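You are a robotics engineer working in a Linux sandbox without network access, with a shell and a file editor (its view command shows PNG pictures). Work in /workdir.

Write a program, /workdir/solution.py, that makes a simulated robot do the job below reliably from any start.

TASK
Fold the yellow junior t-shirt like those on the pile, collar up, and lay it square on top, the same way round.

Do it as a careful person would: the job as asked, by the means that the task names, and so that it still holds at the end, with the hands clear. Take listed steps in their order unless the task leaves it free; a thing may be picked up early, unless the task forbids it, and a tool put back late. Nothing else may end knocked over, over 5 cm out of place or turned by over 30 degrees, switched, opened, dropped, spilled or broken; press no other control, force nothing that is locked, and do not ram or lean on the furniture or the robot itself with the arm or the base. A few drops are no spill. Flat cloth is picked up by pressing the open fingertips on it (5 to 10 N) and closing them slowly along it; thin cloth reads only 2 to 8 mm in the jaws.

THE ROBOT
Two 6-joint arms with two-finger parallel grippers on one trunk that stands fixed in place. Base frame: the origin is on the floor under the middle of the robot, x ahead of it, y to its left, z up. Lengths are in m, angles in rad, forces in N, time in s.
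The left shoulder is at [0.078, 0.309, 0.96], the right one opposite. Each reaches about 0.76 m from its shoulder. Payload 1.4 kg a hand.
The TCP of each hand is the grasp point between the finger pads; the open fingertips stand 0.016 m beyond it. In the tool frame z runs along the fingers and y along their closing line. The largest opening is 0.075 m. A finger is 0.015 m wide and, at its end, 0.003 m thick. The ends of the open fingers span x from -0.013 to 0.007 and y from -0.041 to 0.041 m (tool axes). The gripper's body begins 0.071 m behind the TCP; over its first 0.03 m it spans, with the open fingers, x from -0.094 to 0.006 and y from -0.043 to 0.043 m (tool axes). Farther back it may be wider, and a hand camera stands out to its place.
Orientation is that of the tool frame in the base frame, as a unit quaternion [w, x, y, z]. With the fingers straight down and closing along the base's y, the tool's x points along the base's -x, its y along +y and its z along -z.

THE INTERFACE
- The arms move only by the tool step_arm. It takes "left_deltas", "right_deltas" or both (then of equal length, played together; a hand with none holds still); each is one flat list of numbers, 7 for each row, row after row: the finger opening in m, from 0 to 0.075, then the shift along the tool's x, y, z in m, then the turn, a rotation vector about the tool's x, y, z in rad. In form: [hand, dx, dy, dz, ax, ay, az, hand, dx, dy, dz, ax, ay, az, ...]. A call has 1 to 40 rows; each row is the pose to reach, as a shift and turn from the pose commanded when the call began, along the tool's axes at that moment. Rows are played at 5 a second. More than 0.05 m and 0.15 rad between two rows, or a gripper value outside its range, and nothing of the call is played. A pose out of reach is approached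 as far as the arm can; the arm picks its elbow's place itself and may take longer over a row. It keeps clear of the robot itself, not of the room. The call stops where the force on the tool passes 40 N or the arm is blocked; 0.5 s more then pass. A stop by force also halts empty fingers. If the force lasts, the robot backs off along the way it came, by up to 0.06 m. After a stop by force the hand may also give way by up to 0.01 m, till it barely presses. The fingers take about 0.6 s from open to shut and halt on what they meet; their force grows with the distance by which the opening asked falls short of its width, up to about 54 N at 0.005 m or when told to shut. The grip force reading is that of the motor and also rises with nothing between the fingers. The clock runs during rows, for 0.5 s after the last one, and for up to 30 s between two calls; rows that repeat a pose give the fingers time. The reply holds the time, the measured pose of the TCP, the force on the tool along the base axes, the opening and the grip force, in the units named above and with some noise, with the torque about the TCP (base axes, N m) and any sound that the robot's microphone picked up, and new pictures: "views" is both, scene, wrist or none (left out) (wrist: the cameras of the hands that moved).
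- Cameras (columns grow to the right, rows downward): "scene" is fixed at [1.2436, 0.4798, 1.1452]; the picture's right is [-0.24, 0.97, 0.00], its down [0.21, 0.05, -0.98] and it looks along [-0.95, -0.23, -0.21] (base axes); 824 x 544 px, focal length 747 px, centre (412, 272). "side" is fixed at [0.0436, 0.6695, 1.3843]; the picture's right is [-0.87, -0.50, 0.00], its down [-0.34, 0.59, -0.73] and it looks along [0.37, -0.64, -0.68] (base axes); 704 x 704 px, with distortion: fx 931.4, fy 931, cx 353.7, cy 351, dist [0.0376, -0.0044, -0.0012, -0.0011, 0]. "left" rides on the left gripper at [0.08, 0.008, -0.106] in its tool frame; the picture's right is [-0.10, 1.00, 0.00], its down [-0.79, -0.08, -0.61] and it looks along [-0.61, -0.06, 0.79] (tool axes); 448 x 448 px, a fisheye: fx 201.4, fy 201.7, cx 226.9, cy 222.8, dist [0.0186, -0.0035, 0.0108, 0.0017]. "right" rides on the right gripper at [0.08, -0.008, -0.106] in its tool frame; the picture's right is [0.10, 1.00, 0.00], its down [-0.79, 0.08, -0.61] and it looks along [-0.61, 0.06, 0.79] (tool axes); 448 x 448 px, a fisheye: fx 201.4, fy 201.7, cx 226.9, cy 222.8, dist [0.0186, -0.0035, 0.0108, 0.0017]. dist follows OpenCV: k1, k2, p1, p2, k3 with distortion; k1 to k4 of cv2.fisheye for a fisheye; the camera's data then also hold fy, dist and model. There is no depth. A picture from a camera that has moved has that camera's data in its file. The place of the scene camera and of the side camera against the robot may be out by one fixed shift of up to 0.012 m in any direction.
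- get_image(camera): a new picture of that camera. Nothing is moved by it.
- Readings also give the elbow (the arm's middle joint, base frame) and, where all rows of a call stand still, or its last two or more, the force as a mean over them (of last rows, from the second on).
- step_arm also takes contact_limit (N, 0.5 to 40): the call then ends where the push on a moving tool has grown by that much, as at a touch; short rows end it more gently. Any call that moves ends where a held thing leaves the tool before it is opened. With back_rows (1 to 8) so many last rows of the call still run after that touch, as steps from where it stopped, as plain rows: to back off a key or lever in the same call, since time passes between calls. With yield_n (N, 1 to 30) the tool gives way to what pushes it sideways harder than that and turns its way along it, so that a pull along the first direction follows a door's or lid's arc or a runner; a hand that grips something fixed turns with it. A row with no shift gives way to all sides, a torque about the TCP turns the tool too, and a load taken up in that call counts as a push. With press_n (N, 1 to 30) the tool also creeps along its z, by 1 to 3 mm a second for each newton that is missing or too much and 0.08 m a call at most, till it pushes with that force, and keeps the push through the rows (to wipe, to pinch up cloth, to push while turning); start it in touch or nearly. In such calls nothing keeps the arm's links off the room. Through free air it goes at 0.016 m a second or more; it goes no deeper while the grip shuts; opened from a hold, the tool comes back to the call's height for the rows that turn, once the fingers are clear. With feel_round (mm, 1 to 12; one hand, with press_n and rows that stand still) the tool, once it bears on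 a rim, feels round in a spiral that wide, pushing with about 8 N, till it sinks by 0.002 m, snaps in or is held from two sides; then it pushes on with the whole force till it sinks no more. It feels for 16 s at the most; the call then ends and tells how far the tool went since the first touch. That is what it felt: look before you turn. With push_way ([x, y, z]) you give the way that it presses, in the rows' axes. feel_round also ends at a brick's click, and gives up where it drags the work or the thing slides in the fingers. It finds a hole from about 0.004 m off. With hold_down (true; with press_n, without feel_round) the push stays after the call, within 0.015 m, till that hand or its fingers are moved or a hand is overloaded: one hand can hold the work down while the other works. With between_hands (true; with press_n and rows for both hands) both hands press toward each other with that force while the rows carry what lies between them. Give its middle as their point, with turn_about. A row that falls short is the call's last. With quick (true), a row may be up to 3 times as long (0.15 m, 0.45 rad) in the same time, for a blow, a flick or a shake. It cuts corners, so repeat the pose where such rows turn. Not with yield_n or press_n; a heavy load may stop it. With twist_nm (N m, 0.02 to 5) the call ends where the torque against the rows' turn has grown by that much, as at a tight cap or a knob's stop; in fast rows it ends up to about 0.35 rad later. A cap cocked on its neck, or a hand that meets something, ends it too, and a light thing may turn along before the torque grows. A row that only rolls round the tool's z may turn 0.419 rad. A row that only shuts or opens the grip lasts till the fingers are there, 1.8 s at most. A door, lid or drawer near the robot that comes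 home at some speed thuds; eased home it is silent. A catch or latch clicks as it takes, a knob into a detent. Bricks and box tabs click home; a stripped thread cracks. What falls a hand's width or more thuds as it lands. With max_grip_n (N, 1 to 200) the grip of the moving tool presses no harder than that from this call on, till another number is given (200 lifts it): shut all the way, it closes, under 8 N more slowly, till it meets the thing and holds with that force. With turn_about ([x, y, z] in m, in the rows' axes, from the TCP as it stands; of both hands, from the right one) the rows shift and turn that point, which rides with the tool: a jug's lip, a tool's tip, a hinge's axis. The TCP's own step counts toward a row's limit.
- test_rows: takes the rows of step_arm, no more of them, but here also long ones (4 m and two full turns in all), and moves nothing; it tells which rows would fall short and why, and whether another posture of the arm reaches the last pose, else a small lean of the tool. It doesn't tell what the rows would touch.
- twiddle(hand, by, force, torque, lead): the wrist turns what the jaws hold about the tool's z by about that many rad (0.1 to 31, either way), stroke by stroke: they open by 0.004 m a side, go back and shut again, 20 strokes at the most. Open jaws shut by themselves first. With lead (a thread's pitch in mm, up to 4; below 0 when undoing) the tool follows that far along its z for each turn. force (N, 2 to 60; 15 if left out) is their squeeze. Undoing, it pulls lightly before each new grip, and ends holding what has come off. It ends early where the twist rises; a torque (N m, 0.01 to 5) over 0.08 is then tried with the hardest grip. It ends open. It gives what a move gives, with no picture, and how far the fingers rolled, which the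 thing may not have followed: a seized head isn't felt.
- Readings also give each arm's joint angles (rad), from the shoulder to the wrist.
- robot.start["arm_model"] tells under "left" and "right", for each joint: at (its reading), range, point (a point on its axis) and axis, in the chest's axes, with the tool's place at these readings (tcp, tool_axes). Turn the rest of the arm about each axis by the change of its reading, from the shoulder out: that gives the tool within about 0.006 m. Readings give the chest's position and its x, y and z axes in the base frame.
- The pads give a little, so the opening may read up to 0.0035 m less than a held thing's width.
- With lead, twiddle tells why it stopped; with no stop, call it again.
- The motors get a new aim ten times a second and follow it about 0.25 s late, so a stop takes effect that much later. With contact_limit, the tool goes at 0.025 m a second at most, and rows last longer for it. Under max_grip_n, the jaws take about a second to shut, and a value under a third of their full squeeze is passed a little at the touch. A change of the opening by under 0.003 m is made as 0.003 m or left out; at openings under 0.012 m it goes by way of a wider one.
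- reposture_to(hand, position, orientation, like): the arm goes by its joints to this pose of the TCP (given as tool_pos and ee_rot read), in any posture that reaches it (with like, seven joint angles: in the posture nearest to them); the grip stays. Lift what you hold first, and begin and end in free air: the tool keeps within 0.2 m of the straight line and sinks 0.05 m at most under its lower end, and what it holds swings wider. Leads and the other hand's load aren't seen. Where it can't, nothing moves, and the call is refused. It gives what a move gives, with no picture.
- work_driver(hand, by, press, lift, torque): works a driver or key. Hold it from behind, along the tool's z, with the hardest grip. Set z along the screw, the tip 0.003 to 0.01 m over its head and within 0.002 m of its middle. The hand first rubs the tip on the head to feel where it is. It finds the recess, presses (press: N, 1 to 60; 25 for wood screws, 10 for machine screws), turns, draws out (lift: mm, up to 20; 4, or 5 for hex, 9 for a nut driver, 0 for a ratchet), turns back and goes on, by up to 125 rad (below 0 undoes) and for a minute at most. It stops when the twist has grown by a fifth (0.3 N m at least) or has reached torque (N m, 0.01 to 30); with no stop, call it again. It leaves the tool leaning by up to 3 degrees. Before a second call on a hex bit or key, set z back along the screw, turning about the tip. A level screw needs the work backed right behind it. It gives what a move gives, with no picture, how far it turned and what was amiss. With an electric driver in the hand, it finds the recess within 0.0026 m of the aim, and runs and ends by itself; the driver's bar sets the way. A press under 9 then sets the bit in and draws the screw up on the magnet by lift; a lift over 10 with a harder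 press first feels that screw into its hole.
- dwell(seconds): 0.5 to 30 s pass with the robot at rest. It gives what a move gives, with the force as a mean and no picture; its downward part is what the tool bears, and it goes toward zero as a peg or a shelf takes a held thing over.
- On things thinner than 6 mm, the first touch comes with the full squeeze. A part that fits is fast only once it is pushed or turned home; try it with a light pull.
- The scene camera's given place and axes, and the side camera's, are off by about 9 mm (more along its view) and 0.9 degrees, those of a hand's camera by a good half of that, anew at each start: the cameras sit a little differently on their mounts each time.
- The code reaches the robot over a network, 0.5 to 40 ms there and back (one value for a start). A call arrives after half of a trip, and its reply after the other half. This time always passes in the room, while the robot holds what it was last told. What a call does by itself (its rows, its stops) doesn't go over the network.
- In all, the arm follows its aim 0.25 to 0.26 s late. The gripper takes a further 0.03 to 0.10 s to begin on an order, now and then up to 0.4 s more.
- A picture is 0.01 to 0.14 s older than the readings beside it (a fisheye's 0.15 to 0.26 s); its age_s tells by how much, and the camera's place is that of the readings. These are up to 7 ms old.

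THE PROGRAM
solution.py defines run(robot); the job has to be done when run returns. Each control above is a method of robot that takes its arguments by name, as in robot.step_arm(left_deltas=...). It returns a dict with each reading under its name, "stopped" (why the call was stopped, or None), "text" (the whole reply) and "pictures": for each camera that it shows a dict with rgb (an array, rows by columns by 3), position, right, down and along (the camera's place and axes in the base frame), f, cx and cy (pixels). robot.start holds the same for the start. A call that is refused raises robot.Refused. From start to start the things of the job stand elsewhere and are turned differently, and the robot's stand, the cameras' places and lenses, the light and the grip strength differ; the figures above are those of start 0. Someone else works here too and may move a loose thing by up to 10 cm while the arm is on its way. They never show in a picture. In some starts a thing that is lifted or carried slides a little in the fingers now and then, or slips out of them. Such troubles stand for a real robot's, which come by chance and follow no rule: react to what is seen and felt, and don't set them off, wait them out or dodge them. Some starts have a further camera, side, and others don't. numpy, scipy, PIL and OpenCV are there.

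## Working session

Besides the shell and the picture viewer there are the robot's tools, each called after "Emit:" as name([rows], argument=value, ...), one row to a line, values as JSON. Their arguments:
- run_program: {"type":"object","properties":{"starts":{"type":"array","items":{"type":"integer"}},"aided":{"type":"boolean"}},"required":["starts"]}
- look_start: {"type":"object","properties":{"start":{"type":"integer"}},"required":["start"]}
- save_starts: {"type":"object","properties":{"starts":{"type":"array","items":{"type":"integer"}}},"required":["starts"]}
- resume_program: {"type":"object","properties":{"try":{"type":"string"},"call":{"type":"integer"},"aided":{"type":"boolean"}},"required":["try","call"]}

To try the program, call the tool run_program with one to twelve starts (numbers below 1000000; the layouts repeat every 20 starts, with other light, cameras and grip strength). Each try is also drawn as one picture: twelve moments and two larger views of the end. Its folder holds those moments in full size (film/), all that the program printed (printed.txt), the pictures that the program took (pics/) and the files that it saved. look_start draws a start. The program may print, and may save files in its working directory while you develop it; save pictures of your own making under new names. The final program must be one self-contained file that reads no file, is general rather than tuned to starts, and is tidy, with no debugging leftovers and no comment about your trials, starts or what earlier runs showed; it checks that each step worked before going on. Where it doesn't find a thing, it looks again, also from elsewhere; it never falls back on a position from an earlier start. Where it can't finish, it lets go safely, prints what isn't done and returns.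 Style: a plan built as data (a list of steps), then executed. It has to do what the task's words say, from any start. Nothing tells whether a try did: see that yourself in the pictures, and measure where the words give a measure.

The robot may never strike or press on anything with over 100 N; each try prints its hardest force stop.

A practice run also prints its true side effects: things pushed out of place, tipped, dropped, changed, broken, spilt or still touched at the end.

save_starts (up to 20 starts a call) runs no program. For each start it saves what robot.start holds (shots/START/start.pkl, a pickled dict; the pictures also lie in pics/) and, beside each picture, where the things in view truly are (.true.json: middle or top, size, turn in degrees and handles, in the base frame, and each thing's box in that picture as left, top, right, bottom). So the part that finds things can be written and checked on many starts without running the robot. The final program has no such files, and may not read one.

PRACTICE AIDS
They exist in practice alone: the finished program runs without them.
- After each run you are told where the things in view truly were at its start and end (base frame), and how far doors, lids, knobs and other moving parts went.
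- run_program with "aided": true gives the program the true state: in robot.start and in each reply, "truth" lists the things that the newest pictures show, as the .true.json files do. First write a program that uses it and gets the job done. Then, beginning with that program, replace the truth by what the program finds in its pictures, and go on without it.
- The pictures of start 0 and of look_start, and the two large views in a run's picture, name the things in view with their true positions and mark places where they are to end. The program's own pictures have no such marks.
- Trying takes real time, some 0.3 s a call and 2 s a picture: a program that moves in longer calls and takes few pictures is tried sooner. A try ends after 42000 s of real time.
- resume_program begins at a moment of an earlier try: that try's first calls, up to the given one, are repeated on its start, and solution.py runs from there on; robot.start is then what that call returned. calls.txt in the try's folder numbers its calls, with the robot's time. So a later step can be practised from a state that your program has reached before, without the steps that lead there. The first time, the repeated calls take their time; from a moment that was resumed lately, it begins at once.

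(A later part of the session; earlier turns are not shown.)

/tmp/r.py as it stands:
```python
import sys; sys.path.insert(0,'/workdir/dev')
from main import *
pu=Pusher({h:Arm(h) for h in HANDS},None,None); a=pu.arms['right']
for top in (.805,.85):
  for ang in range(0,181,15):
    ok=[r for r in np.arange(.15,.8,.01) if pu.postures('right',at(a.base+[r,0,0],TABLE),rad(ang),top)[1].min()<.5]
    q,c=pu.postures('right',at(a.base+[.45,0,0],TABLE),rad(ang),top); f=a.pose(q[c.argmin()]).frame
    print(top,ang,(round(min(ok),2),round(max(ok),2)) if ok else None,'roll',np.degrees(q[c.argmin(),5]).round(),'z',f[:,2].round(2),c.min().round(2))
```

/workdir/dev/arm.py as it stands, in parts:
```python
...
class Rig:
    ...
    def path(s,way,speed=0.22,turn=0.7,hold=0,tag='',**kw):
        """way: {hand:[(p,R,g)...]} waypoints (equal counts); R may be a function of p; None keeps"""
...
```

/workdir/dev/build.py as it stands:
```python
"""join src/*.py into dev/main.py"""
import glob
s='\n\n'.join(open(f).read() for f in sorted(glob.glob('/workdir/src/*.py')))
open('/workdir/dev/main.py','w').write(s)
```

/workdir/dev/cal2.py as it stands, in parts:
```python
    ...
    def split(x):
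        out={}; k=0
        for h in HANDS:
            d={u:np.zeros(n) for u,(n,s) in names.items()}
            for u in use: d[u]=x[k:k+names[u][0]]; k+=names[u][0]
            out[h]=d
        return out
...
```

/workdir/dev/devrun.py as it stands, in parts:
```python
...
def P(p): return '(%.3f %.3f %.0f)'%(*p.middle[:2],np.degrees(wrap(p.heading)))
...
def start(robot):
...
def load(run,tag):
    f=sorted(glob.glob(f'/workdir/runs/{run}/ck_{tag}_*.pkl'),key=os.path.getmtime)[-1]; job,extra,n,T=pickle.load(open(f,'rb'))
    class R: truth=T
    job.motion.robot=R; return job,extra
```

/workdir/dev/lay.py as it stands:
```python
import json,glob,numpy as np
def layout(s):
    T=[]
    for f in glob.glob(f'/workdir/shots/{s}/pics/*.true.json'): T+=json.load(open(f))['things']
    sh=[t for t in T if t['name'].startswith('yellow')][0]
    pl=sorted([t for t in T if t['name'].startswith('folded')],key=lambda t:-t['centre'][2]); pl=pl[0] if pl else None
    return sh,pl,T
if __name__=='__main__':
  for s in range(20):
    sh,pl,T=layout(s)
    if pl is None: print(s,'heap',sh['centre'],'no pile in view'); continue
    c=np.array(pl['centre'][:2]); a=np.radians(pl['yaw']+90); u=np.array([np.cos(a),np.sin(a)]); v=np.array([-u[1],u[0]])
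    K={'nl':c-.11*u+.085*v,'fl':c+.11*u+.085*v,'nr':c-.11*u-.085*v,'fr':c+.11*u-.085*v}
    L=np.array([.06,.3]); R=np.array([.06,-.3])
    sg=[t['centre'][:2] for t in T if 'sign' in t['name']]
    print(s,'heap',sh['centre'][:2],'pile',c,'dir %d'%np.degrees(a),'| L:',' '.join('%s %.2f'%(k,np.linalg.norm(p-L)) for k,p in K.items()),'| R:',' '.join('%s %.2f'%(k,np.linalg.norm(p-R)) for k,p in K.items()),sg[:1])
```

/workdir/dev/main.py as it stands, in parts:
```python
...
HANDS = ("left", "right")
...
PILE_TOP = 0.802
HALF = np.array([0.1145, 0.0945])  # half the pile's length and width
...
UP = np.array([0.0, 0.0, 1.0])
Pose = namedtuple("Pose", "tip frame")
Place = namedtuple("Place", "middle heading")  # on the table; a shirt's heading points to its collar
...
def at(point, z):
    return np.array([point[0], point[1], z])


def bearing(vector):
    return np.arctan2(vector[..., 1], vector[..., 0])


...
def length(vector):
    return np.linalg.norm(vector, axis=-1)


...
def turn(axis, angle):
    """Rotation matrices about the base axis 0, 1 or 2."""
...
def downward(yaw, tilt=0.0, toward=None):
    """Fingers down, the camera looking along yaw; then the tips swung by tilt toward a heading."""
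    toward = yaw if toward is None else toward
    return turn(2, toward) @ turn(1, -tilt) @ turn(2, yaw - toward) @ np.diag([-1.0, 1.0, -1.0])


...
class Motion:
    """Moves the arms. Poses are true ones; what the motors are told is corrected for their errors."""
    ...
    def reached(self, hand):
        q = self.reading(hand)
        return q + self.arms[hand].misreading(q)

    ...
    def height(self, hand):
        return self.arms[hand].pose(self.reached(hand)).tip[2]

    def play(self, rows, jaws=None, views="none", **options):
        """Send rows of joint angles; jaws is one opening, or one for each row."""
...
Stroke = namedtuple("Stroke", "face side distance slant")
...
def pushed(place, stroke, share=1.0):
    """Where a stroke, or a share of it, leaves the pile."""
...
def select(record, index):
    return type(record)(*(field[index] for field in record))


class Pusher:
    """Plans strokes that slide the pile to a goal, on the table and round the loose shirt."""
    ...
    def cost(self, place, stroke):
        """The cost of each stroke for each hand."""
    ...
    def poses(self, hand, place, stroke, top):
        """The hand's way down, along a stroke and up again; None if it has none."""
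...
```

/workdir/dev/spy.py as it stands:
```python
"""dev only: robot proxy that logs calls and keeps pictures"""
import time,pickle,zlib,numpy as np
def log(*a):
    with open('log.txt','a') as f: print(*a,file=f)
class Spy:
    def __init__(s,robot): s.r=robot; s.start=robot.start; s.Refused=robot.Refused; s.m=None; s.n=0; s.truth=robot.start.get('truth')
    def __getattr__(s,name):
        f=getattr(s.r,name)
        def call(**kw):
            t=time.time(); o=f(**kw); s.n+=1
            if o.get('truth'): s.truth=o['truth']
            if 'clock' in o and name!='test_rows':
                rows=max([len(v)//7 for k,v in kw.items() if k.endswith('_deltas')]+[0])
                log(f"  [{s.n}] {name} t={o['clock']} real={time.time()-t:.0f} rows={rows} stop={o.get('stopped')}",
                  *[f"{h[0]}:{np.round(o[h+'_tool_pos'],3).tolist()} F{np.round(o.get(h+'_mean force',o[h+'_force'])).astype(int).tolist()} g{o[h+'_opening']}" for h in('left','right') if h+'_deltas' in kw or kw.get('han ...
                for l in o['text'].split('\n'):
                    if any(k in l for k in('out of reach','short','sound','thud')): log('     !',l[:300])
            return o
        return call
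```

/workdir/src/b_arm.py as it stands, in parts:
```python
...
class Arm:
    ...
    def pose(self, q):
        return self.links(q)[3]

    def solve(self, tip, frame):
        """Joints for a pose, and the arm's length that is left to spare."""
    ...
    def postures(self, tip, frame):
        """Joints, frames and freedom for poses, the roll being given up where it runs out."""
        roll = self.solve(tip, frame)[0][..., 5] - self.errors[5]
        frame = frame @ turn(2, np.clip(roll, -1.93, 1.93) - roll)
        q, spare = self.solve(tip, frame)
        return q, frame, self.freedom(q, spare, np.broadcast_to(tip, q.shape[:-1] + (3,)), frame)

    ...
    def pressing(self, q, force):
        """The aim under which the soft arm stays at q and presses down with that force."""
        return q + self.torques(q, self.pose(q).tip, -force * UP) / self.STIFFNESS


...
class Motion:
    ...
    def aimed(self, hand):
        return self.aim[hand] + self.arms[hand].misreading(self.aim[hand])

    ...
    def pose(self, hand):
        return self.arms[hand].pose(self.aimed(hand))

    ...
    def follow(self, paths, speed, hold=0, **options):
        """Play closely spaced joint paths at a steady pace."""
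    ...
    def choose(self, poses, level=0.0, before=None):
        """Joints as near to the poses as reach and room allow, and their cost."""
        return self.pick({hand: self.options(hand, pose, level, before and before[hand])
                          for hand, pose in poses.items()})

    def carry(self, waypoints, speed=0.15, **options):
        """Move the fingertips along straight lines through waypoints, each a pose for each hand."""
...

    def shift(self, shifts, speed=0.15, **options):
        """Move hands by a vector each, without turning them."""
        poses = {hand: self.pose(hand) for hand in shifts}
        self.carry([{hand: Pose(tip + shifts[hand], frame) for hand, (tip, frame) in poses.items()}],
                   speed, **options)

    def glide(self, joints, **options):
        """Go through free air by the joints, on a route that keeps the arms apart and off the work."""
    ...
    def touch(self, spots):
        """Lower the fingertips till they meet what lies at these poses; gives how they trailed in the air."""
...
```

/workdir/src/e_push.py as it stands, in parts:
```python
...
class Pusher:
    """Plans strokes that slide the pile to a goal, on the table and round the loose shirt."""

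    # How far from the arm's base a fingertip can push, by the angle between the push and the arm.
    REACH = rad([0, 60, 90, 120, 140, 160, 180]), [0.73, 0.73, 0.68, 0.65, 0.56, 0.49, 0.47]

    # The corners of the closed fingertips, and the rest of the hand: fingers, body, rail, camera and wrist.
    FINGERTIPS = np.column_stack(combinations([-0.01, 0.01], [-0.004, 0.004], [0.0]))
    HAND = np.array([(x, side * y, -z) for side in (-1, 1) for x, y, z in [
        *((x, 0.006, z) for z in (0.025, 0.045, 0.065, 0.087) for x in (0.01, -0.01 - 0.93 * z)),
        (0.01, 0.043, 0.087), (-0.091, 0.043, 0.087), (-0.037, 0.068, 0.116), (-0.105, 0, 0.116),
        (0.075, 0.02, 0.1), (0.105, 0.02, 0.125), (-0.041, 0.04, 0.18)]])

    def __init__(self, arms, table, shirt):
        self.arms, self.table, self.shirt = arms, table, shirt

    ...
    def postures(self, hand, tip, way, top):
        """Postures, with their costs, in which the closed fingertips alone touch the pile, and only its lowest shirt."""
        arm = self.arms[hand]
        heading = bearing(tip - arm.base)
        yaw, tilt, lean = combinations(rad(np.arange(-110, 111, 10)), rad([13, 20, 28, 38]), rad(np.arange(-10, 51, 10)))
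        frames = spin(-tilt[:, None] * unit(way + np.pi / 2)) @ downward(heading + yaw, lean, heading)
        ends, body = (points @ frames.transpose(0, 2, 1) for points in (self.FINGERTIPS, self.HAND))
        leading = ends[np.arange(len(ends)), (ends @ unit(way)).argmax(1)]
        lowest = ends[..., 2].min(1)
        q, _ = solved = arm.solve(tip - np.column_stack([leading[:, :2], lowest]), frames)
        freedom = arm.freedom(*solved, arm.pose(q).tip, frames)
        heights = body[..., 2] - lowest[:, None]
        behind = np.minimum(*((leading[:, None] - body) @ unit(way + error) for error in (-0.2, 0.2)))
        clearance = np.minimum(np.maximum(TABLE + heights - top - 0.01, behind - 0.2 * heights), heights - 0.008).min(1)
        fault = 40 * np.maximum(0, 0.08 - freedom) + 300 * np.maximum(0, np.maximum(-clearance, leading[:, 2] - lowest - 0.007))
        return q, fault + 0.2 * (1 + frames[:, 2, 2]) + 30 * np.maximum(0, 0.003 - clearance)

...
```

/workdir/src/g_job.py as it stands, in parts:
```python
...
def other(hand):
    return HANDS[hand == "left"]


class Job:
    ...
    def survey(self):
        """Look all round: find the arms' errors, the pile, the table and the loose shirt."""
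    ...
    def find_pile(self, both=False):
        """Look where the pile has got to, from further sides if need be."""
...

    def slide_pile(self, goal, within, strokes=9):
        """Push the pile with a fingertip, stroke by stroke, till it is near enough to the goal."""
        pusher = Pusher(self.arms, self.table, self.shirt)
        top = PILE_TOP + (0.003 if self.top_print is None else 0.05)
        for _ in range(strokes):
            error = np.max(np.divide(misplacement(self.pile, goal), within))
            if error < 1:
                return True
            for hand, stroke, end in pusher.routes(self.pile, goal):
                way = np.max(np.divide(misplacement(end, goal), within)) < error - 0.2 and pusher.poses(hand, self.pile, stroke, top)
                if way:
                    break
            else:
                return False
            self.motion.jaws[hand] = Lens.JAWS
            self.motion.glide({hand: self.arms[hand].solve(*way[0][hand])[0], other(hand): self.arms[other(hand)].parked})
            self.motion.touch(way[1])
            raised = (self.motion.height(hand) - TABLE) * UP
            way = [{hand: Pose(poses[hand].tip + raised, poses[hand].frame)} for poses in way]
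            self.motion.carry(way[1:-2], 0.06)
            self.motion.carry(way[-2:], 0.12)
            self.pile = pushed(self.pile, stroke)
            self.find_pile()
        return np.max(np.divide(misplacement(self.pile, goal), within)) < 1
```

```bash
cd /workdir; sed -i 's/combinations(\[-0.01, 0.01\], \[-0.004, 0.004\]/combinations([-0.005, 0.01], [-0.004, 0.004]/; s/leading\[:, 2\] - lowest - 0.007/leading[:, 2] - lowest - 0.009/' src/e_push.py; python3 dev/build.py; sed -i 's/(round(min(ok),2),round(max(ok),2))/"%.2f-%.2f"%(min(ok),max(ok))/; s/(.805,.85)/(.805,.84)/' /tmp/r.py; python3 /tmp/r.py; python3 dev/lay.py
```

```text
0.805 0 0.25-0.74 roll 103.0 z [ 0.47  0.   -0.88] 0.02
0.805 15 0.24-0.74 roll 102.0 z [ 0.45  0.12 -0.88] 0.02
0.805 30 0.22-0.74 roll 100.0 z [ 0.41  0.23 -0.88] 0.02
0.805 45 0.21-0.72 roll 101.0 z [ 0.41  0.23 -0.88] 0.02
0.805 60 0.19-0.68 roll 90.0 z [ 0.34  0.29 -0.9 ] 0.02
0.805 75 0.17-0.69 roll 45.0 z [ 0.12  0.45 -0.88] 0.02
0.805 90 0.16-0.66 roll 34.0 z [ 0.    0.47 -0.88] 0.02
0.805 105 0.15-0.61 roll 46.0 z [ 0.05  0.45 -0.89] 0.02
0.805 120 0.15-0.52 roll 92.0 z [-0.23  0.41 -0.88] 0.02
0.805 135 0.15-0.48 roll 48.0 z [-0.1   0.45 -0.89] 0.07
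0.805 150 0.15-0.46 roll 89.0 z [-0.24  0.24 -0.94] 0.13
0.805 165 0.15-0.44 roll 83.0 z [-0.22  0.06 -0.97] 0.73
0.805 180 0.15-0.42 roll 75.0 z [-0.22  0.   -0.97] 1.03
0.84 0 0.29-0.74 roll 94.0 z [ 0.68 -0.   -0.73] 0.05
0.84 15 0.26-0.74 roll 84.0 z [ 0.68  0.05 -0.74] 0.05
0.84 30 0.24-0.73 roll 76.0 z [ 0.69  0.2  -0.69] 0.06
0.84 45 0.23-0.72 roll 48.0 z [ 0.63  0.29 -0.72] 0.06
0.84 60 0.22-0.67 roll 100.0 z [ 0.34  0.29 -0.9 ] 0.02
0.84 75 0.21-0.63 roll 11.0 z [ 0.33  0.58 -0.75] 0.05
0.84 90 0.18-0.58 roll 68.0 z [ 0.17  0.34 -0.93] 0.07
0.84 105 0.16-0.50 roll 46.0 z [ 0.05  0.45 -0.89] 0.02
0.84 120 0.15-0.48 roll 47.0 z [-0.06  0.41 -0.91] 0.03
0.84 135 0.15-0.44 roll 39.0 z [-0.1   0.45 -0.89] 1.82
0.84 150 0.15-0.41 roll 15.0 z [-0.04  0.31 -0.95] 3.07
0.84 165 0.15-0.40 roll 73.0 z [-0.22  0.06 -0.97] 5.45
0.84 180 0.15-0.39 roll -86.0 z [-0.22  0.   -0.97] 5.77
0 heap [0.365, 0.343] pile [0.538 0.168] dir 55 | L: nl 0.39 fl 0.47 nr 0.56 fr 0.62 | R: nl 0.55 fl 0.77 nr 0.59 fr 0.80 []
1 heap [0.387, -0.19] pile [ 0.47  -0.466] dir 7 | L: nl 0.75 fl 0.84 nr 0.92 fr 0.99 | R: nl 0.31 fl 0.51 nr 0.41 fr 0.58 []
2 heap [0.389, 0.029] pile [ 0.436 -0.319] dir -24 | L: nl 0.59 fl 0.78 nr 0.70 fr 0.86 | R: nl 0.33 fl 0.51 nr 0.25 fr 0.46 []
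3 heap [0.59, -0.16] pile [ 0.514 -0.533] dir -12 | L: nl 0.81 fl 0.97 nr 0.95 fr 1.09 | R: nl 0.39 fl 0.60 nr 0.44 fr 0.64 []
4 heap [0.45, 0.074, 0.77] no pile in view
5 heap [0.426, -0.106] pile [ 0.467 -0.351] dir 12 | L: nl 0.65 fl 0.74 nr 0.82 fr 0.89 | R: nl 0.28 fl 0.50 nr 0.35 fr 0.54 []
6 heap [0.441, 0.092, 0.77] no pile in view
7 heap [0.558, 0.028] pile [ 0.557 -0.33 ] dir -13 | L: nl 0.66 fl 0.85 nr 0.78 fr 0.94 | R: nl 0.42 fl 0.62 nr 0.38 fr 0.60 []
8 heap [0.572, -0.162] pile [ 0.553 -0.465] dir -25 | L: nl 0.77 fl 0.97 nr 0.87 fr 1.05 | R: nl 0.43 fl 0.64 nr 0.41 fr 0.63 []
9 heap [0.399, -0.022] pile [ 0.393 -0.268] dir 13 | L: nl 0.55 fl 0.62 nr 0.72 fr 0.78 | R: nl 0.23 fl 0.44 nr 0.26 fr 0.46 []
10 heap [0.37, -0.038] pile [ 0.43  -0.311] dir -2 | L: nl 0.58 fl 0.72 nr 0.74 fr 0.85 | R: nl 0.27 fl 0.49 nr 0.27 fr 0.49 []
11 heap [0.518, -0.159] pile [ 0.543 -0.444] dir 31 | L: nl 0.81 fl 0.81 nr 0.97 fr 0.98 | R: nl 0.37 fl 0.53 nr 0.51 fr 0.64 []
12 heap [0.428, -0.197] pile [ 0.477 -0.478] dir 4 | L: nl 0.76 fl 0.86 nr 0.93 fr 1.01 | R: nl 0.32 fl 0.53 nr 0.41 fr 0.59 []
13 heap [0.534, 0.145] pile [ 0.504 -0.154] dir -14 | L: nl 0.50 fl 0.70 nr 0.60 fr 0.77 | R: nl 0.44 fl 0.61 nr 0.33 fr 0.53 []
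14 heap [0.286, -0.206] pile [ 0.291 -0.421] dir 13 | L: nl 0.67 fl 0.69 nr 0.84 fr 0.86 | R: nl 0.12 fl 0.32 nr 0.27 fr 0.40 []
15 heap [0.314, -0.119] pile [ 0.392 -0.386] dir 32 | L: nl 0.70 fl 0.67 nr 0.86 fr 0.84 | R: nl 0.21 fl 0.38 nr 0.36 fr 0.48 []
16 heap [0.409, -0.032] pile [ 0.485 -0.338] dir -4 | L: nl 0.63 fl 0.78 nr 0.78 fr 0.90 | R: nl 0.33 fl 0.54 nr 0.33 fr 0.54 []
17 heap [0.344, -0.024] pile [ 0.467 -0.224] dir 14 | L: nl 0.55 fl 0.64 nr 0.71 fr 0.79 | R: nl 0.31 fl 0.53 nr 0.32 fr 0.54 []
18 heap [0.371, 0.094] pile [ 0.639 -0.129] dir 71 | L: nl 0.69 fl 0.61 nr 0.84 fr 0.78 | R: nl 0.47 fl 0.61 nr 0.62 fr 0.74 []
19 heap [0.517, -0.099] pile [ 0.451 -0.468] dir -28 | L: nl 0.72 fl 0.91 nr 0.83 fr 1.00 | R: nl 0.34 fl 0.55 nr 0.32 fr 0.54 []
```

```bash
cd /workdir; python3 - <<'E'
p='/workdir/src/g_job.py'; s=open(p).read()
i=s.index('    def slide_pile(')
s=s[:i]+'''    def push(self, hand, path):
        """Make one stroke along a path of joints."""
        self.motion.jaws[hand] = 0.002
        self.motion.glide({hand: path[0], other(hand): self.arms[other(hand)].parked})
        for part, speed in ((path[:2], 0.12), (path[1:-2], 0.06), (path[-3:], 0.12)):
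            self.motion.sweep(hand, part, speed)

'''+s[i:]
open(p,'w').write(s)
p='/workdir/src/b_arm.py'; s=open(p).read()
s=s.replace('''    def shift(self, shifts''','''    def sweep(self, hand, joints, speed):
        """Move one fingertip along straight lines through these postures."""
        arm = self.arms[hand]
        tips, frames = arm.pose(np.concatenate([np.linspace(a, b, 8) for a, b in zip(joints, joints[1:])]))
        ends = arm.pose(joints).tip
        tips = np.concatenate([np.linspace(a, b, 8) for a, b in zip(ends, ends[1:])])
        self.follow({hand: arm.solve(tips, frames)[0]}, speed)

    def shift(self, shifts''').replace("tips, frames = arm.pose(np.concatenate([np.linspace(a, b, 8) for a, b in zip(joints, joints[1:])]))","frames = arm.pose(np.concatenate([np.linspace(a, b, 8) for a, b in zip(joints, joints[1:])])).frame")
open(p,'w').write(s)
E
python3 dev/build.py
cat > solution.py <<'E'
import sys; sys.path.insert(0,'/workdir/dev')
from devrun import *
def L(job): return [(*t['centre'][:2],(t['yaw']+270)%360-180) for t in sorted([t for t in job.motion.robot.truth if t['name'].startswith('folded')],key=lambda t:-t['centre'][2])]
def layers(job): return ' '.join('(%.3f %.3f %.0f)'%l for l in L(job))
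def run(robot):
    job,_=start(robot); m=job.motion
    if job.pile is None: job.survey()
    job.find_pile(); log('layers',layers(job)); rng=np.random.default_rng(int(os.getcwd().split('start')[1]))
    pu=Pusher(job.arms,job.table,job.shirt); pu.REACH=rad([0,45,60,75,90,105,120,150,180]),[.73,.71,.68,.67,.64,.59,.51,.45,.41]
    home=job.pile; data=[]
    for k in range(12):
        n=3000; face=rng.integers(0,4,n); sl=rng.choice([-.8,-.5,-.25,0,.25,.5,.8],n)
        st=Stroke(face,rng.uniform(-1,1,n)*(HALF[1-face%2]-.025),rng.uniform(.04,.12,n),sl)
        pl=Place(np.tile(job.pile.middle,(n,1)),np.full(n,job.pile.heading)); c=pu.cost(pl,st); e=pushed(pl,st)
        ok=np.nonzero(np.isfinite(c.min(0))&(abs(e.heading-pl.heading)<1)&(length(e.middle-home.middle+[.03,.03,0])<max(.1,length(job.pile.middle-home.middle+[.03,.03,0]))))[0]
        for i in ok[:40]:
            h=HANDS[c[:,i].argmin()]; s=select(st,i); path=pu.poses(h,job.pile,s,.805)
            if path is not None: break
        else: log('none'); break
        b=L(job); p0=job.pile; job.push(h,path); job.pile=pushed(job.pile,s); e=job.pile; job.find_pile()
        log('  ',h,'face %d side %.3f dist %.3f slant %.2f'%tuple(s),'expected',P(e),'seen',P(job.pile),'true',layers(job))
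        data.append((h,p0,s,b,L(job),job.pile,path)); pickle.dump(data,open('push.pkl','wb'))
    # drag by pressing on top
    c=at(job.pile.middle-[.03,0,0],PILE_TOP); h='right'; m.jaws[h]=.075
    f=downward(0,.2); m.glide({h:m.choose({h:Pose(c+.1*UP,f)})[0][h]}); m.touch({h:Pose(c,f)})
    a=job.arms[h]; d=np.array([0,-.08,0]) 
    m.follow({h:np.array([m.aimed(h)]+[a.pressing(a.solve(c+t*d,f)[0],18) for t in (0,.5,1)])},.04)
    m.carry([{h:Pose(c+d+.1*UP,f)}]); job.find_pile(); log('pressed drag',layers(job))
E
```

```text
(no output)
```

Emit:
run_program(starts=[13,7,2], aided=true)

```text
start 13: the program ran to its end; ended at 229 s after 71 calls; force stops 0; side effects: junior pile was pushed out of place; picture: runs/060_start13/film.png
truly, at the start (base frame, m): yellow junior t-shirt middle [0.534, 0.145, 0.77], its own corners (two of the hem, then the upper outer ends) [[0.498, 0.152, 0.742], [0.533, 0.12, 0.742], [0.55, 0.055, 0.741], [0.555, 0.238, 0.741]], the middle of its top edge [0.599, 0.142, 0.741], 20% lying open; folded yellow t-shirt middle [0.504, -0.154, 0.792], turned -104.0 degrees; folded yellow t-shirt middle [0.502, -0.159, 0.771], turned -103.0 degrees; folded yellow t-shirt middle [0.507, -0.164, 0.75], turned -105.0 degrees
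truly, at the end (base frame, m): yellow junior t-shirt middle [0.526, 0.07, 0.758], its own corners (two of the hem, then the upper outer ends) [[0.471, 0.087, 0.742], [0.536, 0.075, 0.742], [0.58, -0.001, 0.746], [0.555, 0.226, 0.741]], the middle of its top edge [0.603, 0.094, 0.744], 30% lying open; folded yellow t-shirt middle [0.56, -0.263, 0.792], turned -135.0 degrees; folded yellow t-shirt middle [0.558, -0.258, 0.771], turned -134.0 degrees; folded yellow t-shirt middle [0.558, -0.257, 0.75], turned -133.0 degrees

start 7: the program crashed; ended at 63 s after 21 calls; force stops 1, the hardest at 40 N; side effects: junior pile was pushed out of place; picture: runs/060_start7/film.png
truly, at the start (base frame, m): yellow junior t-shirt middle [0.558, 0.028, 0.77], its own corners (two of the hem, then the upper outer ends) [[0.527, 0.009, 0.742], [0.574, 0.01, 0.742], [0.632, -0.026, 0.741], [0.509, 0.11, 0.741]], the middle of its top edge [0.606, 0.072, 0.741], 20% lying open; folded yellow t-shirt middle [0.557, -0.33, 0.792], turned -103.0 degrees
truly, at the end (base frame, m): yellow junior t-shirt middle [0.558, 0.028, 0.77], its own corners (two of the hem, then the upper outer ends) [[0.527, 0.009, 0.742], [0.574, 0.01, 0.742], [0.632, -0.026, 0.741], [0.509, 0.11, 0.741]], the middle of its top edge [0.606, 0.072, 0.741], 20% lying open; folded yellow t-shirt middle [0.581, -0.422, 0.771], turned -64.0 degrees; folded yellow t-shirt middle [0.588, -0.425, 0.75], turned -66.0 degrees; folded yellow t-shirt middle [0.582, -0.417, 0.792], turned -64.0 degrees
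Traceback (most recent call last):
  File "solution.py", line 20, in run
    b=L(job); p0=job.pile; job.push(h,path); job.pile=pushed(job.pile,s); e=job.pile; job.find_pile()
                           ~~~~~~~~^^^^^^^^
  File "/workdir/dev/main.py", line 1101, in push
    self.motion.sweep(hand, part, speed)
    ~~~~~~~~~~~~~~~~~^^^^^^^^^^^^^^^^^^^
  File "/workdir/dev/main.py", line 351, in sweep
    self.follow({hand: arm.solve(tips, frames)[0]}, speed)
    ~~~~~~~~~~~^^^^^^^^^^^^^^^^^^^^^^^^^^^^^^^^^^^^^^^^^^^
  File "/workdir/dev/main.py", line 292, in follow
    self.play({hand: np.column_stack([np.interp(times, clock, joint) for joint in q.T])
    ~~~~~~~~~^^^^^^^^^^^^^^^^^^^^^^^^^^^^^^^^^^^^^^^^^^^^^^^^^^^^^^^^^^^^^^^^^^^^^^^^^^
  File "/workdir/dev/main.py", line 279, in play
    raise Setback(f"a move ended early ({self.reply['stopped'] or 'out of reach'})")
main.Setback: a move ended early (stopped in row 9 (right hand): the force on the tool passed its limit at 40 N (the readings are from after the stop); the commanded pose is now the measured one)

start 2: the program crashed; ended at 38 s after 11 calls; force stops 1, the hardest at 44 N; side effects: junior pile is still touched; picture: runs/060_start2/film.png
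truly, at the start (base frame, m): yellow junior t-shirt middle [0.389, 0.029, 0.77], its own corners (two of the hem, then the upper outer ends) [[0.353, 0.024, 0.742], [0.397, 0.006, 0.742], [0.436, -0.049, 0.741], [0.376, 0.124, 0.741]], the middle of its top edge [0.451, 0.051, 0.741], 20% lying open; folded yellow t-shirt middle [0.436, -0.319, 0.792], turned -114.0 degrees; folded yellow t-shirt middle [0.433, -0.317, 0.771], turned -113.0 degrees; folded yellow t-shirt middle [0.436, -0.323, 0.75], turned -115.0 degrees
truly, at the end (base frame, m): yellow junior t-shirt middle [0.389, 0.029, 0.77], its own corners (two of the hem, then the upper outer ends) [[0.353, 0.024, 0.742], [0.397, 0.006, 0.742], [0.436, -0.049, 0.741], [0.376, 0.124, 0.741]], the middle of its top edge [0.451, 0.051, 0.741], 20% lying open; folded yellow t-shirt middle [0.47, -0.339, 0.771], turned -101.0 degrees; folded yellow t-shirt middle [0.475, -0.344, 0.75], turned -103.0 degrees; folded yellow t-shirt middle [0.472, -0.332, 0.792], turned -102.0 degrees
Traceback (most recent call last):
  File "solution.py", line 20, in run
    b=L(job); p0=job.pile; job.push(h,path); job.pile=pushed(job.pile,s); e=job.pile; job.find_pile()
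                           ~~~~~~~~^^^^^^^^
  File "/workdir/dev/main.py", line 1101, in push
    self.motion.sweep(hand, part, speed)
    ~~~~~~~~~~~~~~~~~^^^^^^^^^^^^^^^^^^^
  File "/workdir/dev/main.py", line 351, in sweep
    self.follow({hand: arm.solve(tips, frames)[0]}, speed)
    ~~~~~~~~~~~^^^^^^^^^^^^^^^^^^^^^^^^^^^^^^^^^^^^^^^^^^^
  File "/workdir/dev/main.py", line 292, in follow
    self.play({hand: np.column_stack([np.interp(times, clock, joint) for joint in q.T])
    ~~~~~~~~~^^^^^^^^^^^^^^^^^^^^^^^^^^^^^^^^^^^^^^^^^^^^^^^^^^^^^^^^^^^^^^^^^^^^^^^^^^
  File "/workdir/dev/main.py", line 279, in play
    raise Setback(f"a move ended early ({self.reply['stopped'] or 'out of reach'})")
main.Setback: a move ended early (stopped in row 9 (right hand): the force on the tool passed its limit at 44 N (the readings are from after the stop); the commanded pose is now the measured one)
```

```bash
cd /workdir; for s in 13 7 2; do echo == $s; grep -v 'step_arm' runs/060_start$s/log.txt | cut -c1-220; done
```

```text
== 13
layers (0.504 -0.154 -14) (0.502 -0.159 -13) (0.507 -0.164 -15)
   left face 3 side -0.055 dist 0.081 slant -0.80 expected (0.457 -0.242 30) seen (0.496 -0.202 31) true (0.495 -0.208 32) (0.493 -0.214 33) (0.502 -0.216 31)
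   left face 3 side 0.058 dist 0.049 slant 0.25 expected (0.526 -0.242 14) seen (0.508 -0.233 9) true (0.507 -0.240 10) (0.507 -0.235 11) (0.514 -0.239 10)
   right face 1 side 0.069 dist 0.044 slant -0.25 expected (0.516 -0.188 1) seen (0.522 -0.204 -0) true (0.518 -0.204 0) (0.520 -0.203 1) (0.524 -0.209 0)
   right face 1 side 0.056 dist 0.095 slant 0.50 expected (0.512 -0.101 -42) seen (0.539 -0.137 -52) true (0.536 -0.133 -52) (0.531 -0.131 -51) (0.532 -0.138 -52)
   left face 0 side 0.060 dist 0.068 slant 0.00 expected (0.572 -0.197 -70) seen (0.552 -0.188 -82) true (0.549 -0.185 -82) (0.554 -0.186 -81) (0.552 -0.192 -82)
   right face 2 side 0.033 dist 0.073 slant 0.50 expected (0.523 -0.112 -110) seen (0.545 -0.132 -111) true (0.544 -0.127 -111) (0.543 -0.125 -109) (0.540 -0.128 -110)
   left face 0 side -0.013 dist 0.106 slant -0.25 expected (0.498 -0.230 -92) seen (0.525 -0.239 -92) true (0.525 -0.235 -92) (0.525 -0.235 -90) (0.522 -0.237 -91)
   right face 2 side -0.034 dist 0.068 slant 0.00 expected (0.522 -0.170 -82) seen (0.519 -0.184 -80) true (0.517 -0.181 -80) (0.522 -0.181 -79) (0.520 -0.183 -78)
   right face 1 side -0.070 dist 0.041 slant 0.25 expected (0.557 -0.164 -72) seen (0.553 -0.164 -67) true (0.551 -0.161 -67) (0.546 -0.161 -65) (0.545 -0.161 -65)
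   right face 2 side 0.058 dist 0.062 slant 0.25 expected (0.526 -0.107 -90) seen (0.542 -0.133 -84) true (0.540 -0.130 -84) (0.545 -0.131 -82) (0.544 -0.131 -82)
   left face 0 side -0.050 dist 0.096 slant -0.25 expected (0.555 -0.230 -52) seen (0.581 -0.202 -45) true (0.580 -0.201 -44) (0.577 -0.198 -42) (0.577 -0.197 -41)
none
pressed drag (0.560 -0.263 -45) (0.558 -0.258 -44) (0.558 -0.257 -43)
== 7
layers (0.557 -0.330 -13) (0.555 -0.336 -12) (0.559 -0.341 -15)
   right face 3 side -0.053 dist 0.067 slant 0.00 expected (0.551 -0.395 1) seen (0.558 -0.373 2) true (0.556 -0.372 3) (0.557 -0.369 4) (0.564 -0.376 2)
   right face 3 side -0.047 dist 0.067 slant -0.50 expected (0.544 -0.446 29) seen (0.560 -0.423 33) true (0.559 -0.424 34) (0.557 -0.428 35) (0.565 -0.430 33)
== 2
layers (0.436 -0.319 -24) (0.433 -0.317 -23) (0.436 -0.323 -25)
```

```bash
cd /workdir
tail -4 runs/060_start2/log.txt | cut -c1-250; tail -3 runs/060_start7/log.txt | cut -c1-250; tail -9 runs/060_start13/log.txt | cut -c1-200
cat > solution.py <<'E'
import sys; sys.path.insert(0,'/workdir/dev')
from devrun import *
def L(job): return [(*t['centre'][:2],(t['yaw']+270)%360-180) for t in sorted([t for t in job.motion.robot.truth if t['name'].startswith('folded')],key=lambda t:-t['centre'][2])]
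def layers(job): return ' '.join('(%.3f %.3f %.0f)'%l for l in L(job))
def drag(job,h,spot,yaw,shift,swing,force):
    m=job.motion; a=job.arms[h]; p=job.pile; c=at(p.middle+turn(2,p.heading)@[*spot,0],PILE_TOP); m.jaws[h]=.075
    f=downward(p.heading+rad(yaw),.1,bearing(c-a.base)); m.glide({h:m.choose({h:Pose(c+.1*UP,f)})[0][h]}); m.touch({h:Pose(c,f)}); c[2]=m.height(h)
    Q=[]
    for t in np.linspace(0,1,8):
        e=c+t*np.array([*shift,0]); f=downward(p.heading+rad(yaw+t*swing),.1,bearing(e-a.base)); Q.append(a.solve(e,f)[0])
    m.follow({h:np.array([m.aimed(h),a.pressing(Q[0],force)])},.05)
    m.follow({h:np.array([a.pressing(q,force) for q in Q])},.05,hold=1); log('     lag',np.degrees(m.reached(h)-Q[-1]).round(1),a.pose(m.reached(h)).tip-e)
    r=a.pose(m.reached(h)); m.follow({h:np.array([m.aimed(h),m.reached(h),a.solve(r.tip+.05*UP,r.frame)[0]])},.08)
    hd=p.heading+rad(swing); job.pile=ex=Place(at(e-turn(2,hd)@[*spot,0],0),hd); job.find_pile(); log('drag',spot,yaw,shift,swing,force,'expected',P(ex),'true',layers(job))
def run(robot):
    job,_=start(robot); m=job.motion
    log('layers',layers(job)); h='right'
    drag(job,h,(0,0),0,(0,-.06),0,12)
    drag(job,h,(0,0),0,(0,0),40,20)
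    drag(job,h,(-.09,0),0,(0,0),-30,15)
    drag(job,h,(-.08,-.06),45,(0,0),30,15)
    drag(job,h,(-.09,0),0,(0,-.08),30,15)
    drag(job,h,(-.09,0),0,(-.05,0.05),-30,8)
    drag(job,h,(0,0.07),-90,(0,0),40,22)
E
```

```text
layers (0.436 -0.319 -24) (0.433 -0.317 -23) (0.436 -0.323 -25)
  [9] step_arm t=34.0 real=1 rows=5 stop=None l:[0.36, 0.422, 0.978] F[2, 0, 1] g0.0152 r:[0.286, -0.266, 0.904] F[3, 2, 2] g0.0028
  [10] step_arm t=36.1 real=2 rows=7 stop=None r:[0.294, -0.264, 0.759] F[-1, 1, 1] g0.0028
  [11] step_arm t=38.5 real=5 rows=9 stop=stopped in row 9 (right hand): the force on the tool passed its limit at 44 N (the readings are from after the stop); the commanded pose is now the measured one r:[0.346, -0.331, 0.76] F[0, 0, 0] g0.0028
  [19] step_arm t=59.2 real=1 rows=5 stop=None l:[0.357, 0.418, 0.97] F[3, 0, 1] g0.0146 r:[0.396, -0.463, 0.907] F[4, -3, 0] g0.0028
  [20] step_arm t=61.1 real=1 rows=7 stop=None r:[0.396, -0.461, 0.762] F[-3, 3, 2] g0.0028
  [21] step_arm t=63.3 real=4 rows=14 stop=stopped in row 9 (right hand): the force on the tool passed its limit at 40 N (the readings are from after the stop); the commanded pose is now the measured one r:[0.445, -0.418, 0.76] F[0, 0, -1] g0.0028
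  [64] step_arm t=215.7 real=2 rows=10 stop=None r:[0.542, -0.204, 0.921] F[-5, 0, -2] g0.0749
  [65] step_arm t=217.0 real=1 rows=4 stop=None r:[0.544, -0.203, 0.856] F[1, 0, 2] g0.0749
  [66] step_arm t=218.3 real=1 rows=4 stop=None r:[0.544, -0.204, 0.82] F[0, 1, 1] g0.0749
  [67] step_arm t=219.1 real=1 rows=1 stop=None r:[0.545, -0.204, 0.815] F[-5, -1, 2] g0.0749
  [68] step_arm t=219.8 real=2 rows=1 stop=None r:[0.546, -0.204, 0.812] F[-2, 1, 6] g0.0749
  [69] step_arm t=223.9 real=10 rows=18 stop=None r:[0.544, -0.227, 0.813] F[0, 10, 19] g0.0739
  [70] step_arm t=225.7 real=5 rows=6 stop=None r:[0.54, -0.281, 0.903] F[-3, 0, -2] g0.0749
  [71] step_arm t=228.6 real=4 rows=12 stop=None l:[0.358, 0.419, 0.973] F[2, 1, 0] g0.015 r:[0.598, -0.165, 0.955] F[7, 3, 1] g0.0154
pressed drag (0.560 -0.263 -45) (0.558 -0.258 -44) (0.558 -0.257 -43)
```

Emit:
resume_program(try="058_start16", call=9, aided=true)

```text
start 16: the program ran to its end; ended at 146 s after 59 calls; force stops 0; side effects: junior pile was pushed out of place; picture: runs/061_start16/film.png
truly, at the start (base frame, m): yellow junior t-shirt middle [0.409, -0.032, 0.77], its own corners (two of the hem, then the upper outer ends) [[0.375, -0.045, 0.742], [0.421, -0.053, 0.742], [0.47, -0.1, 0.741], [0.378, 0.058, 0.741]], the middle of its top edge [0.466, 0.0, 0.741], 21% lying open; folded yellow t-shirt middle [0.485, -0.338, 0.792], turned -94.0 degrees; folded yellow t-shirt middle [0.484, -0.34, 0.771], turned -92.0 degrees; folded yellow t-shirt middle [0.49, -0.347, 0.75], turned -95.0 degrees
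truly, at the end (base frame, m): yellow junior t-shirt middle [0.409, -0.032, 0.77], its own corners (two of the hem, then the upper outer ends) [[0.375, -0.045, 0.742], [0.421, -0.053, 0.742], [0.47, -0.1, 0.741], [0.378, 0.058, 0.741]], the middle of its top edge [0.466, 0.0, 0.741], 21% lying open; folded yellow t-shirt middle [0.385, -0.286, 0.791], turned -18.0 degrees; folded yellow t-shirt middle [0.408, -0.287, 0.766], turned -16.0 degrees; folded yellow t-shirt middle [0.462, -0.36, 0.75], turned -72.0 degrees
```

```bash
cd /workdir; cut -c1-200 runs/061_start16/log.txt | grep -v 'rows=[12] '
```

```text
resumed /workdir/runs/058_start16/ck_heap_38.5_0.409_-0.032.pkl 0.00020000000000004736
layers (0.485 -0.338 -4) (0.484 -0.340 -2) (0.490 -0.347 -5)
  [10] step_arm t=42.3 real=3 rows=16 stop=None r:[0.489, -0.338, 0.925] F[4, 0, 2] g0.0748
  [11] step_arm t=43.7 real=1 rows=4 stop=None r:[0.488, -0.339, 0.858] F[2, 0, 2] g0.0748
  [12] step_arm t=45.0 real=1 rows=4 stop=None r:[0.485, -0.338, 0.822] F[0, -1, 2] g0.0748
  [15] step_arm t=47.7 real=3 rows=3 stop=None r:[0.486, -0.338, 0.812] F[2, 0, 10] g0.0748
  [16] step_arm t=49.6 real=5 rows=7 stop=None r:[0.482, -0.37, 0.814] F[-2, 6, 11] g0.0742
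     lag [ 1.8 -0.3  1.1  0.6  4.3  2. ] [-0.003  0.03  -0.002]
  [17] step_arm t=51.6 real=4 rows=7 stop=None r:[0.479, -0.367, 0.854] F[-4, 1, -3] g0.0748
  [18] step_arm t=55.4 real=4 rows=16 stop=None l:[0.356, 0.414, 0.972] F[0, 0, -2] g0.0146 r:[0.478, -0.476, 0.941] F[-6, 3, -2] g0.0156
drag (0, 0) 0 (0, -0.06) 0 12 expected (0.481 -0.398 -4) true (0.482 -0.363 -4) (0.480 -0.364 -3) (0.486 -0.372 -5)
  [19] step_arm t=58.8 real=2 rows=14 stop=None r:[0.48, -0.366, 0.915] F[8, -1, 1] g0.075
  [20] step_arm t=60.2 real=1 rows=4 stop=None r:[0.484, -0.366, 0.858] F[0, 0, 1] g0.075
  [21] step_arm t=61.5 real=1 rows=4 stop=None r:[0.479, -0.367, 0.822] F[0, -1, 1] g0.075
  [24] step_arm t=64.7 real=4 rows=6 stop=None r:[0.48, -0.366, 0.809] F[-1, -1, 18] g0.0748
  [25] step_arm t=66.6 real=5 rows=7 stop=None r:[0.473, -0.356, 0.809] F[3, 1, 22] g0.0748
     lag [-0.2  0.8  0.   1.   3.3  5.2] [-0.008  0.012 -0.007]
  [26] step_arm t=68.8 real=5 rows=8 stop=None r:[0.47, -0.356, 0.85] F[-3, 0, -2] g0.075
  [27] step_arm t=70.3 real=3 rows=5 stop=None l:[0.356, 0.414, 0.973] F[0, 0, -1] g0.0146 r:[0.48, -0.299, 0.94] F[-5, 0, -1] g0.0148
drag (0, 0) 0 (0, 0) 40 20 expected (0.477 -0.365 36) true (0.474 -0.354 30) (0.471 -0.358 32) (0.480 -0.360 29)
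  [28] step_arm t=71.8 real=1 rows=4 stop=None r:[0.39, -0.4, 0.917] F[4, 0, 1] g0.075
  [29] step_arm t=73.1 real=1 rows=4 stop=None r:[0.394, -0.4, 0.851] F[0, 0, 1] g0.075
  [30] step_arm t=74.3 real=1 rows=3 stop=None r:[0.394, -0.399, 0.824] F[0, 0, 2] g0.075
  [32] step_arm t=76.3 real=3 rows=4 stop=None r:[0.393, -0.398, 0.814] F[0, -2, 13] g0.0748
  [33] step_arm t=77.9 real=3 rows=5 stop=None r:[0.376, -0.405, 0.813] F[-2, -3, 13] g0.0744
     lag [-0.8  0.8  1.1  1.3 -1.4 -1.8] [-0.017 -0.006 -0.007]
  [34] step_arm t=79.4 real=3 rows=5 stop=None r:[0.371, -0.406, 0.854] F[-2, 1, -1] g0.075
  [35] step_arm t=83.4 real=4 rows=17 stop=None l:[0.357, 0.415, 0.974] F[0, 0, -1] g0.0146 r:[0.475, -0.478, 0.94] F[-6, 4, -2] g0.0146
drag (-0.09, 0) 0 (0, 0) -30 15 expected (0.479 -0.398 0) true (0.474 -0.354 30) (0.471 -0.358 31) (0.480 -0.360 29)
  [36] step_arm t=89.0 real=4 rows=24 stop=None r:[0.432, -0.449, 0.916] F[0, -1, 0] g0.0744
  [37] step_arm t=90.3 real=1 rows=4 stop=None r:[0.434, -0.45, 0.857] F[2, -1, 2] g0.0744
  [38] step_arm t=91.4 real=1 rows=3 stop=None r:[0.435, -0.45, 0.825] F[2, -2, 2] g0.0744
  [40] step_arm t=93.7 real=3 rows=5 stop=None r:[0.433, -0.449, 0.816] F[0, -1, 14] g0.0742
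  [41] step_arm t=95.4 real=3 rows=6 stop=None r:[0.433, -0.436, 0.815] F[2, 2, 16] g0.0742
     lag [ 1.2  1.1 -0.3  0.7  1.7  3.7] [-0.002  0.014 -0.008]
  [42] step_arm t=97.3 real=5 rows=7 stop=None r:[0.43, -0.433, 0.857] F[1, -1, -3] g0.0744
  [43] step_arm t=100.5 real=4 rows=13 stop=None l:[0.357, 0.415, 0.975] F[0, 0, -1] g0.0146 r:[0.451, -0.307, 0.936] F[-4, 0, -1] g0.0148
drag (-0.08, -0.06) 45 (0, 0) 30 15 expected (0.417 -0.345 59) true (0.452 -0.341 43) (0.450 -0.344 44) (0.480 -0.360 29)
  [44] step_arm t=101.7 real=1 rows=3 stop=None r:[0.386, -0.395, 0.916] F[6, 0, 2] g0.0748
  [45] step_arm t=103.1 real=1 rows=4 stop=None r:[0.388, -0.396, 0.854] F[0, 1, 2] g0.0748
  [46] step_arm t=104.2 real=1 rows=3 stop=None r:[0.384, -0.404, 0.823] F[1, 0, 2] g0.0748
  [48] step_arm t=106.3 real=2 rows=4 stop=None r:[0.381, -0.402, 0.814] F[-1, -3, 13] g0.0744
  [49] step_arm t=108.6 real=4 rows=9 stop=None r:[0.375, -0.442, 0.811] F[-2, 8, 18] g0.0748
     lag [ 2.6 -0.   1.   4.   6.9  3.8] [-0.011  0.045 -0.009]
  [50] step_arm t=110.3 real=3 rows=6 stop=None r:[0.372, -0.436, 0.854] F[-2, 1, -2] g0.0748
  [51] step_arm t=116.1 real=5 rows=26 stop=None l:[0.357, 0.415, 0.975] F[0, 0, 0] g0.0146 r:[0.422, -0.478, 0.936] F[0, 0, -1] g0.0144
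drag (-0.09, 0) 0 (0, -0.08) 30 15 expected (0.406 -0.394 73) true (0.411 -0.352 68) (0.412 -0.352 69) (0.463 -0.364 42)
  [52] step_arm t=121.5 real=4 rows=24 stop=None r:[0.379, -0.435, 0.916] F[2, 0, 0] g0.0744
  [53] step_arm t=122.9 real=1 rows=4 stop=None r:[0.38, -0.436, 0.855] F[2, -1, 1] g0.0744
  [54] step_arm t=124.0 real=1 rows=3 stop=None r:[0.375, -0.437, 0.824] F[1, 1, 3] g0.0744
  [57] step_arm t=127.8 real=4 rows=8 stop=None r:[0.327, -0.386, 0.811] F[2, -3, 2] g0.0748
     lag [ 0.8  1.9 -0.3 -1.4 -1.5  2.5] [ 0.002 -0.    -0.007]
  [58] step_arm t=129.3 real=2 rows=5 stop=None r:[0.324, -0.382, 0.854] F[2, 0, -1] g0.0744
  [59] step_arm t=133.1 real=4 rows=16 stop=None l:[0.357, 0.415, 0.976] F[0, 0, 0] g0.0146 r:[0.441, -0.4, 0.937] F[-5, 2, -2] g0.015
drag (-0.09, 0) 0 (-0.05, 0.05) -30 8 expected (0.393 -0.330 37) true (0.401 -0.337 32) (0.414 -0.334 44) (0.461 -0.359 18)
  [60] step_arm t=134.5 real=1 rows=4 stop=None r:[0.369, -0.273, 0.917] F[1, 0, 1] g0.075
  [61] step_arm t=135.9 real=1 rows=4 stop=None r:[0.371, -0.272, 0.855] F[0, 0, 2] g0.075
  [62] step_arm t=137.0 real=1 rows=3 stop=None r:[0.364, -0.27, 0.822] F[0, 0, 2] g0.075
  [65] step_arm t=140.1 real=3 rows=5 stop=None r:[0.354, -0.263, 0.802] F[-2, 2, 18] g0.075
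  [66] step_arm t=142.0 real=4 rows=7 stop=None r:[0.315, -0.261, 0.795] F[-4, 4, 14] g0.0748
     lag [1.  3.2 1.6 6.5 2.6 4.2] [-0.051  0.014 -0.013]
  [67] step_arm t=143.8 real=3 rows=6 stop=None r:[0.316, -0.257, 0.838] F[2, 0, -2] g0.075
  [68] step_arm t=146.3 real=3 rows=10 stop=None l:[0.357, 0.416, 0.976] F[1, 0, 0] g0.0146 r:[0.453, -0.252, 0.936] F[-6, -1, -2] g0.0152
drag (0, 0.07) -90 (0, 0) 40 22 expected (0.425 -0.299 72) true (0.385 -0.286 72) (0.408 -0.287 74) (0.462 -0.360 18)
```

```bash
cd /workdir
tail -3 runs/055_start16/calls.txt; tail -5 runs/055_start16/log.txt | cut -c1-300
cat > solution.py <<'E'
import sys; sys.path.insert(0,'/workdir/dev')
from devrun import *
def L(m): return [(*t['centre'][:2],(t['yaw']+270)%360-180) for t in sorted([t for t in m.robot.truth if t['name'].startswith('folded')],key=lambda t:-t['centre'][2])]
def layers(m): return ' '.join('(%.3f %.3f %.0f)'%l for l in L(m))+str([t for t in m.robot.truth if t['name'].startswith('yellow')])
def look(m):
    x,y,_=L(m)[0]; m.jaws['right']=.075
    m.glide({'right':m.choose({'right':Pose(np.array([x+.02,y,.97]),downward(0,.45))})[0]['right'],'left':m.arms['left'].parked},views='both'); log('LOOK',layers(m))
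def drag(m,h,yaw,shift,swing,force):
    a=m.arms[h]; x,y,hd=L(m)[0]; hd=rad(hd); c=np.array([x,y,.825]); m.jaws[h]=.075
    f=downward(hd+rad(yaw),0); m.glide({h:m.choose({h:Pose(c+.08*UP,f)})[0][h]}); m.touch({h:Pose(c,f)}); c[2]=m.height(h); log('touch',c)
    Q=[]
    for t in np.linspace(0,1,8):
        e=c+t*np.array([*shift,0]); f=downward(hd+rad(yaw+t*swing),0); Q.append(a.solve(e,f)[0])
    m.follow({h:np.array([m.aimed(h),a.pressing(Q[0],force)])},.05)
    m.follow({h:np.array([a.pressing(q,force) for q in Q])},.05,hold=1,views='both'); log('     lag',np.degrees(m.reached(h)-Q[-1]).round(1),a.pose(m.reached(h)).tip-e)
    r=a.pose(m.reached(h)); m.follow({h:np.array([m.aimed(h),m.reached(h),a.solve(r.tip+.07*UP,r.frame)[0]])},.08)
    look(m)
def run(robot):
    m=Motion(Spy(robot)); m.play({h:[m.aimed(h)] for h in HANDS},views='both'); look(m)
    drag(m,'right',0,(0,0),-70,20)
    drag(m,'right',0,(.08,-.09),0,20)
E
```

```text
60 162.5 s step_arm
61 163.8 s step_arm
62 167.5 s step_arm
     right [ 0.29  -0.309  0.95 ] err [-0. -0. -4.] rot 0.7 F [0.9, 0.2, -2.3] open 0.0252 0.1
[8] glide t=167.5 real=4 rows=15 stop=None
     left [0.44  0.05  0.973] err [-0. -0.  3.] rot 0.9 F [-1.7, 0.8, -0.3] open 0.0396 0.0
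     right [ 0.47  -0.251  0.982] err [ 0. -1.  2.] rot 1.1 F [-7.6, -0.4, -3.7] open 0.0402 0.0
{'name': 'yellow junior t-shirt', 'centre': [0.421, -0.251, 0.816], 'corners': [[0.364, -0.13, 0.82], [0.307, -0.32, 0.829], [0.449, -0.372, 0.835], [0.546, -0.191, 0.812]], 'top_z': 0.842, 'own_corners': [[0.457, -0.168, 0.804], [0.497, -0.178, 0.805], [0.405, -0.214, 0.803], [0.465, -0.237, 0.815]
```

Emit:
resume_program(try="055_start16", call=62, aided=true)

```text
start 16: the program ran to its end; ended at 202 s after 21 calls; force stops 0; side effects: junior pile was pushed out of place; picture: runs/062_start16/film.png
truly, at the start (base frame, m): yellow junior t-shirt middle [0.409, -0.032, 0.77], its own corners (two of the hem, then the upper outer ends) [[0.375, -0.045, 0.742], [0.421, -0.053, 0.742], [0.47, -0.1, 0.741], [0.378, 0.058, 0.741]], the middle of its top edge [0.466, 0.0, 0.741], 21% lying open; folded yellow t-shirt middle [0.485, -0.338, 0.792], turned -94.0 degrees; folded yellow t-shirt middle [0.484, -0.34, 0.771], turned -92.0 degrees; folded yellow t-shirt middle [0.49, -0.347, 0.75], turned -95.0 degrees
truly, at the end (base frame, m): yellow junior t-shirt middle [0.41, -0.263, 0.816], its own corners (two of the hem, then the upper outer ends) [[0.467, -0.19, 0.804], [0.505, -0.213, 0.804], [0.407, -0.217, 0.804], [0.454, -0.257, 0.813]], the middle of its top edge [0.478, -0.177, 0.811], 25% lying open; folded yellow t-shirt middle [0.414, -0.256, 0.792], turned -24.0 degrees; folded yellow t-shirt middle [0.412, -0.259, 0.771], turned -23.0 degrees; folded yellow t-shirt middle [0.416, -0.255, 0.75], turned -26.0 degrees
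```

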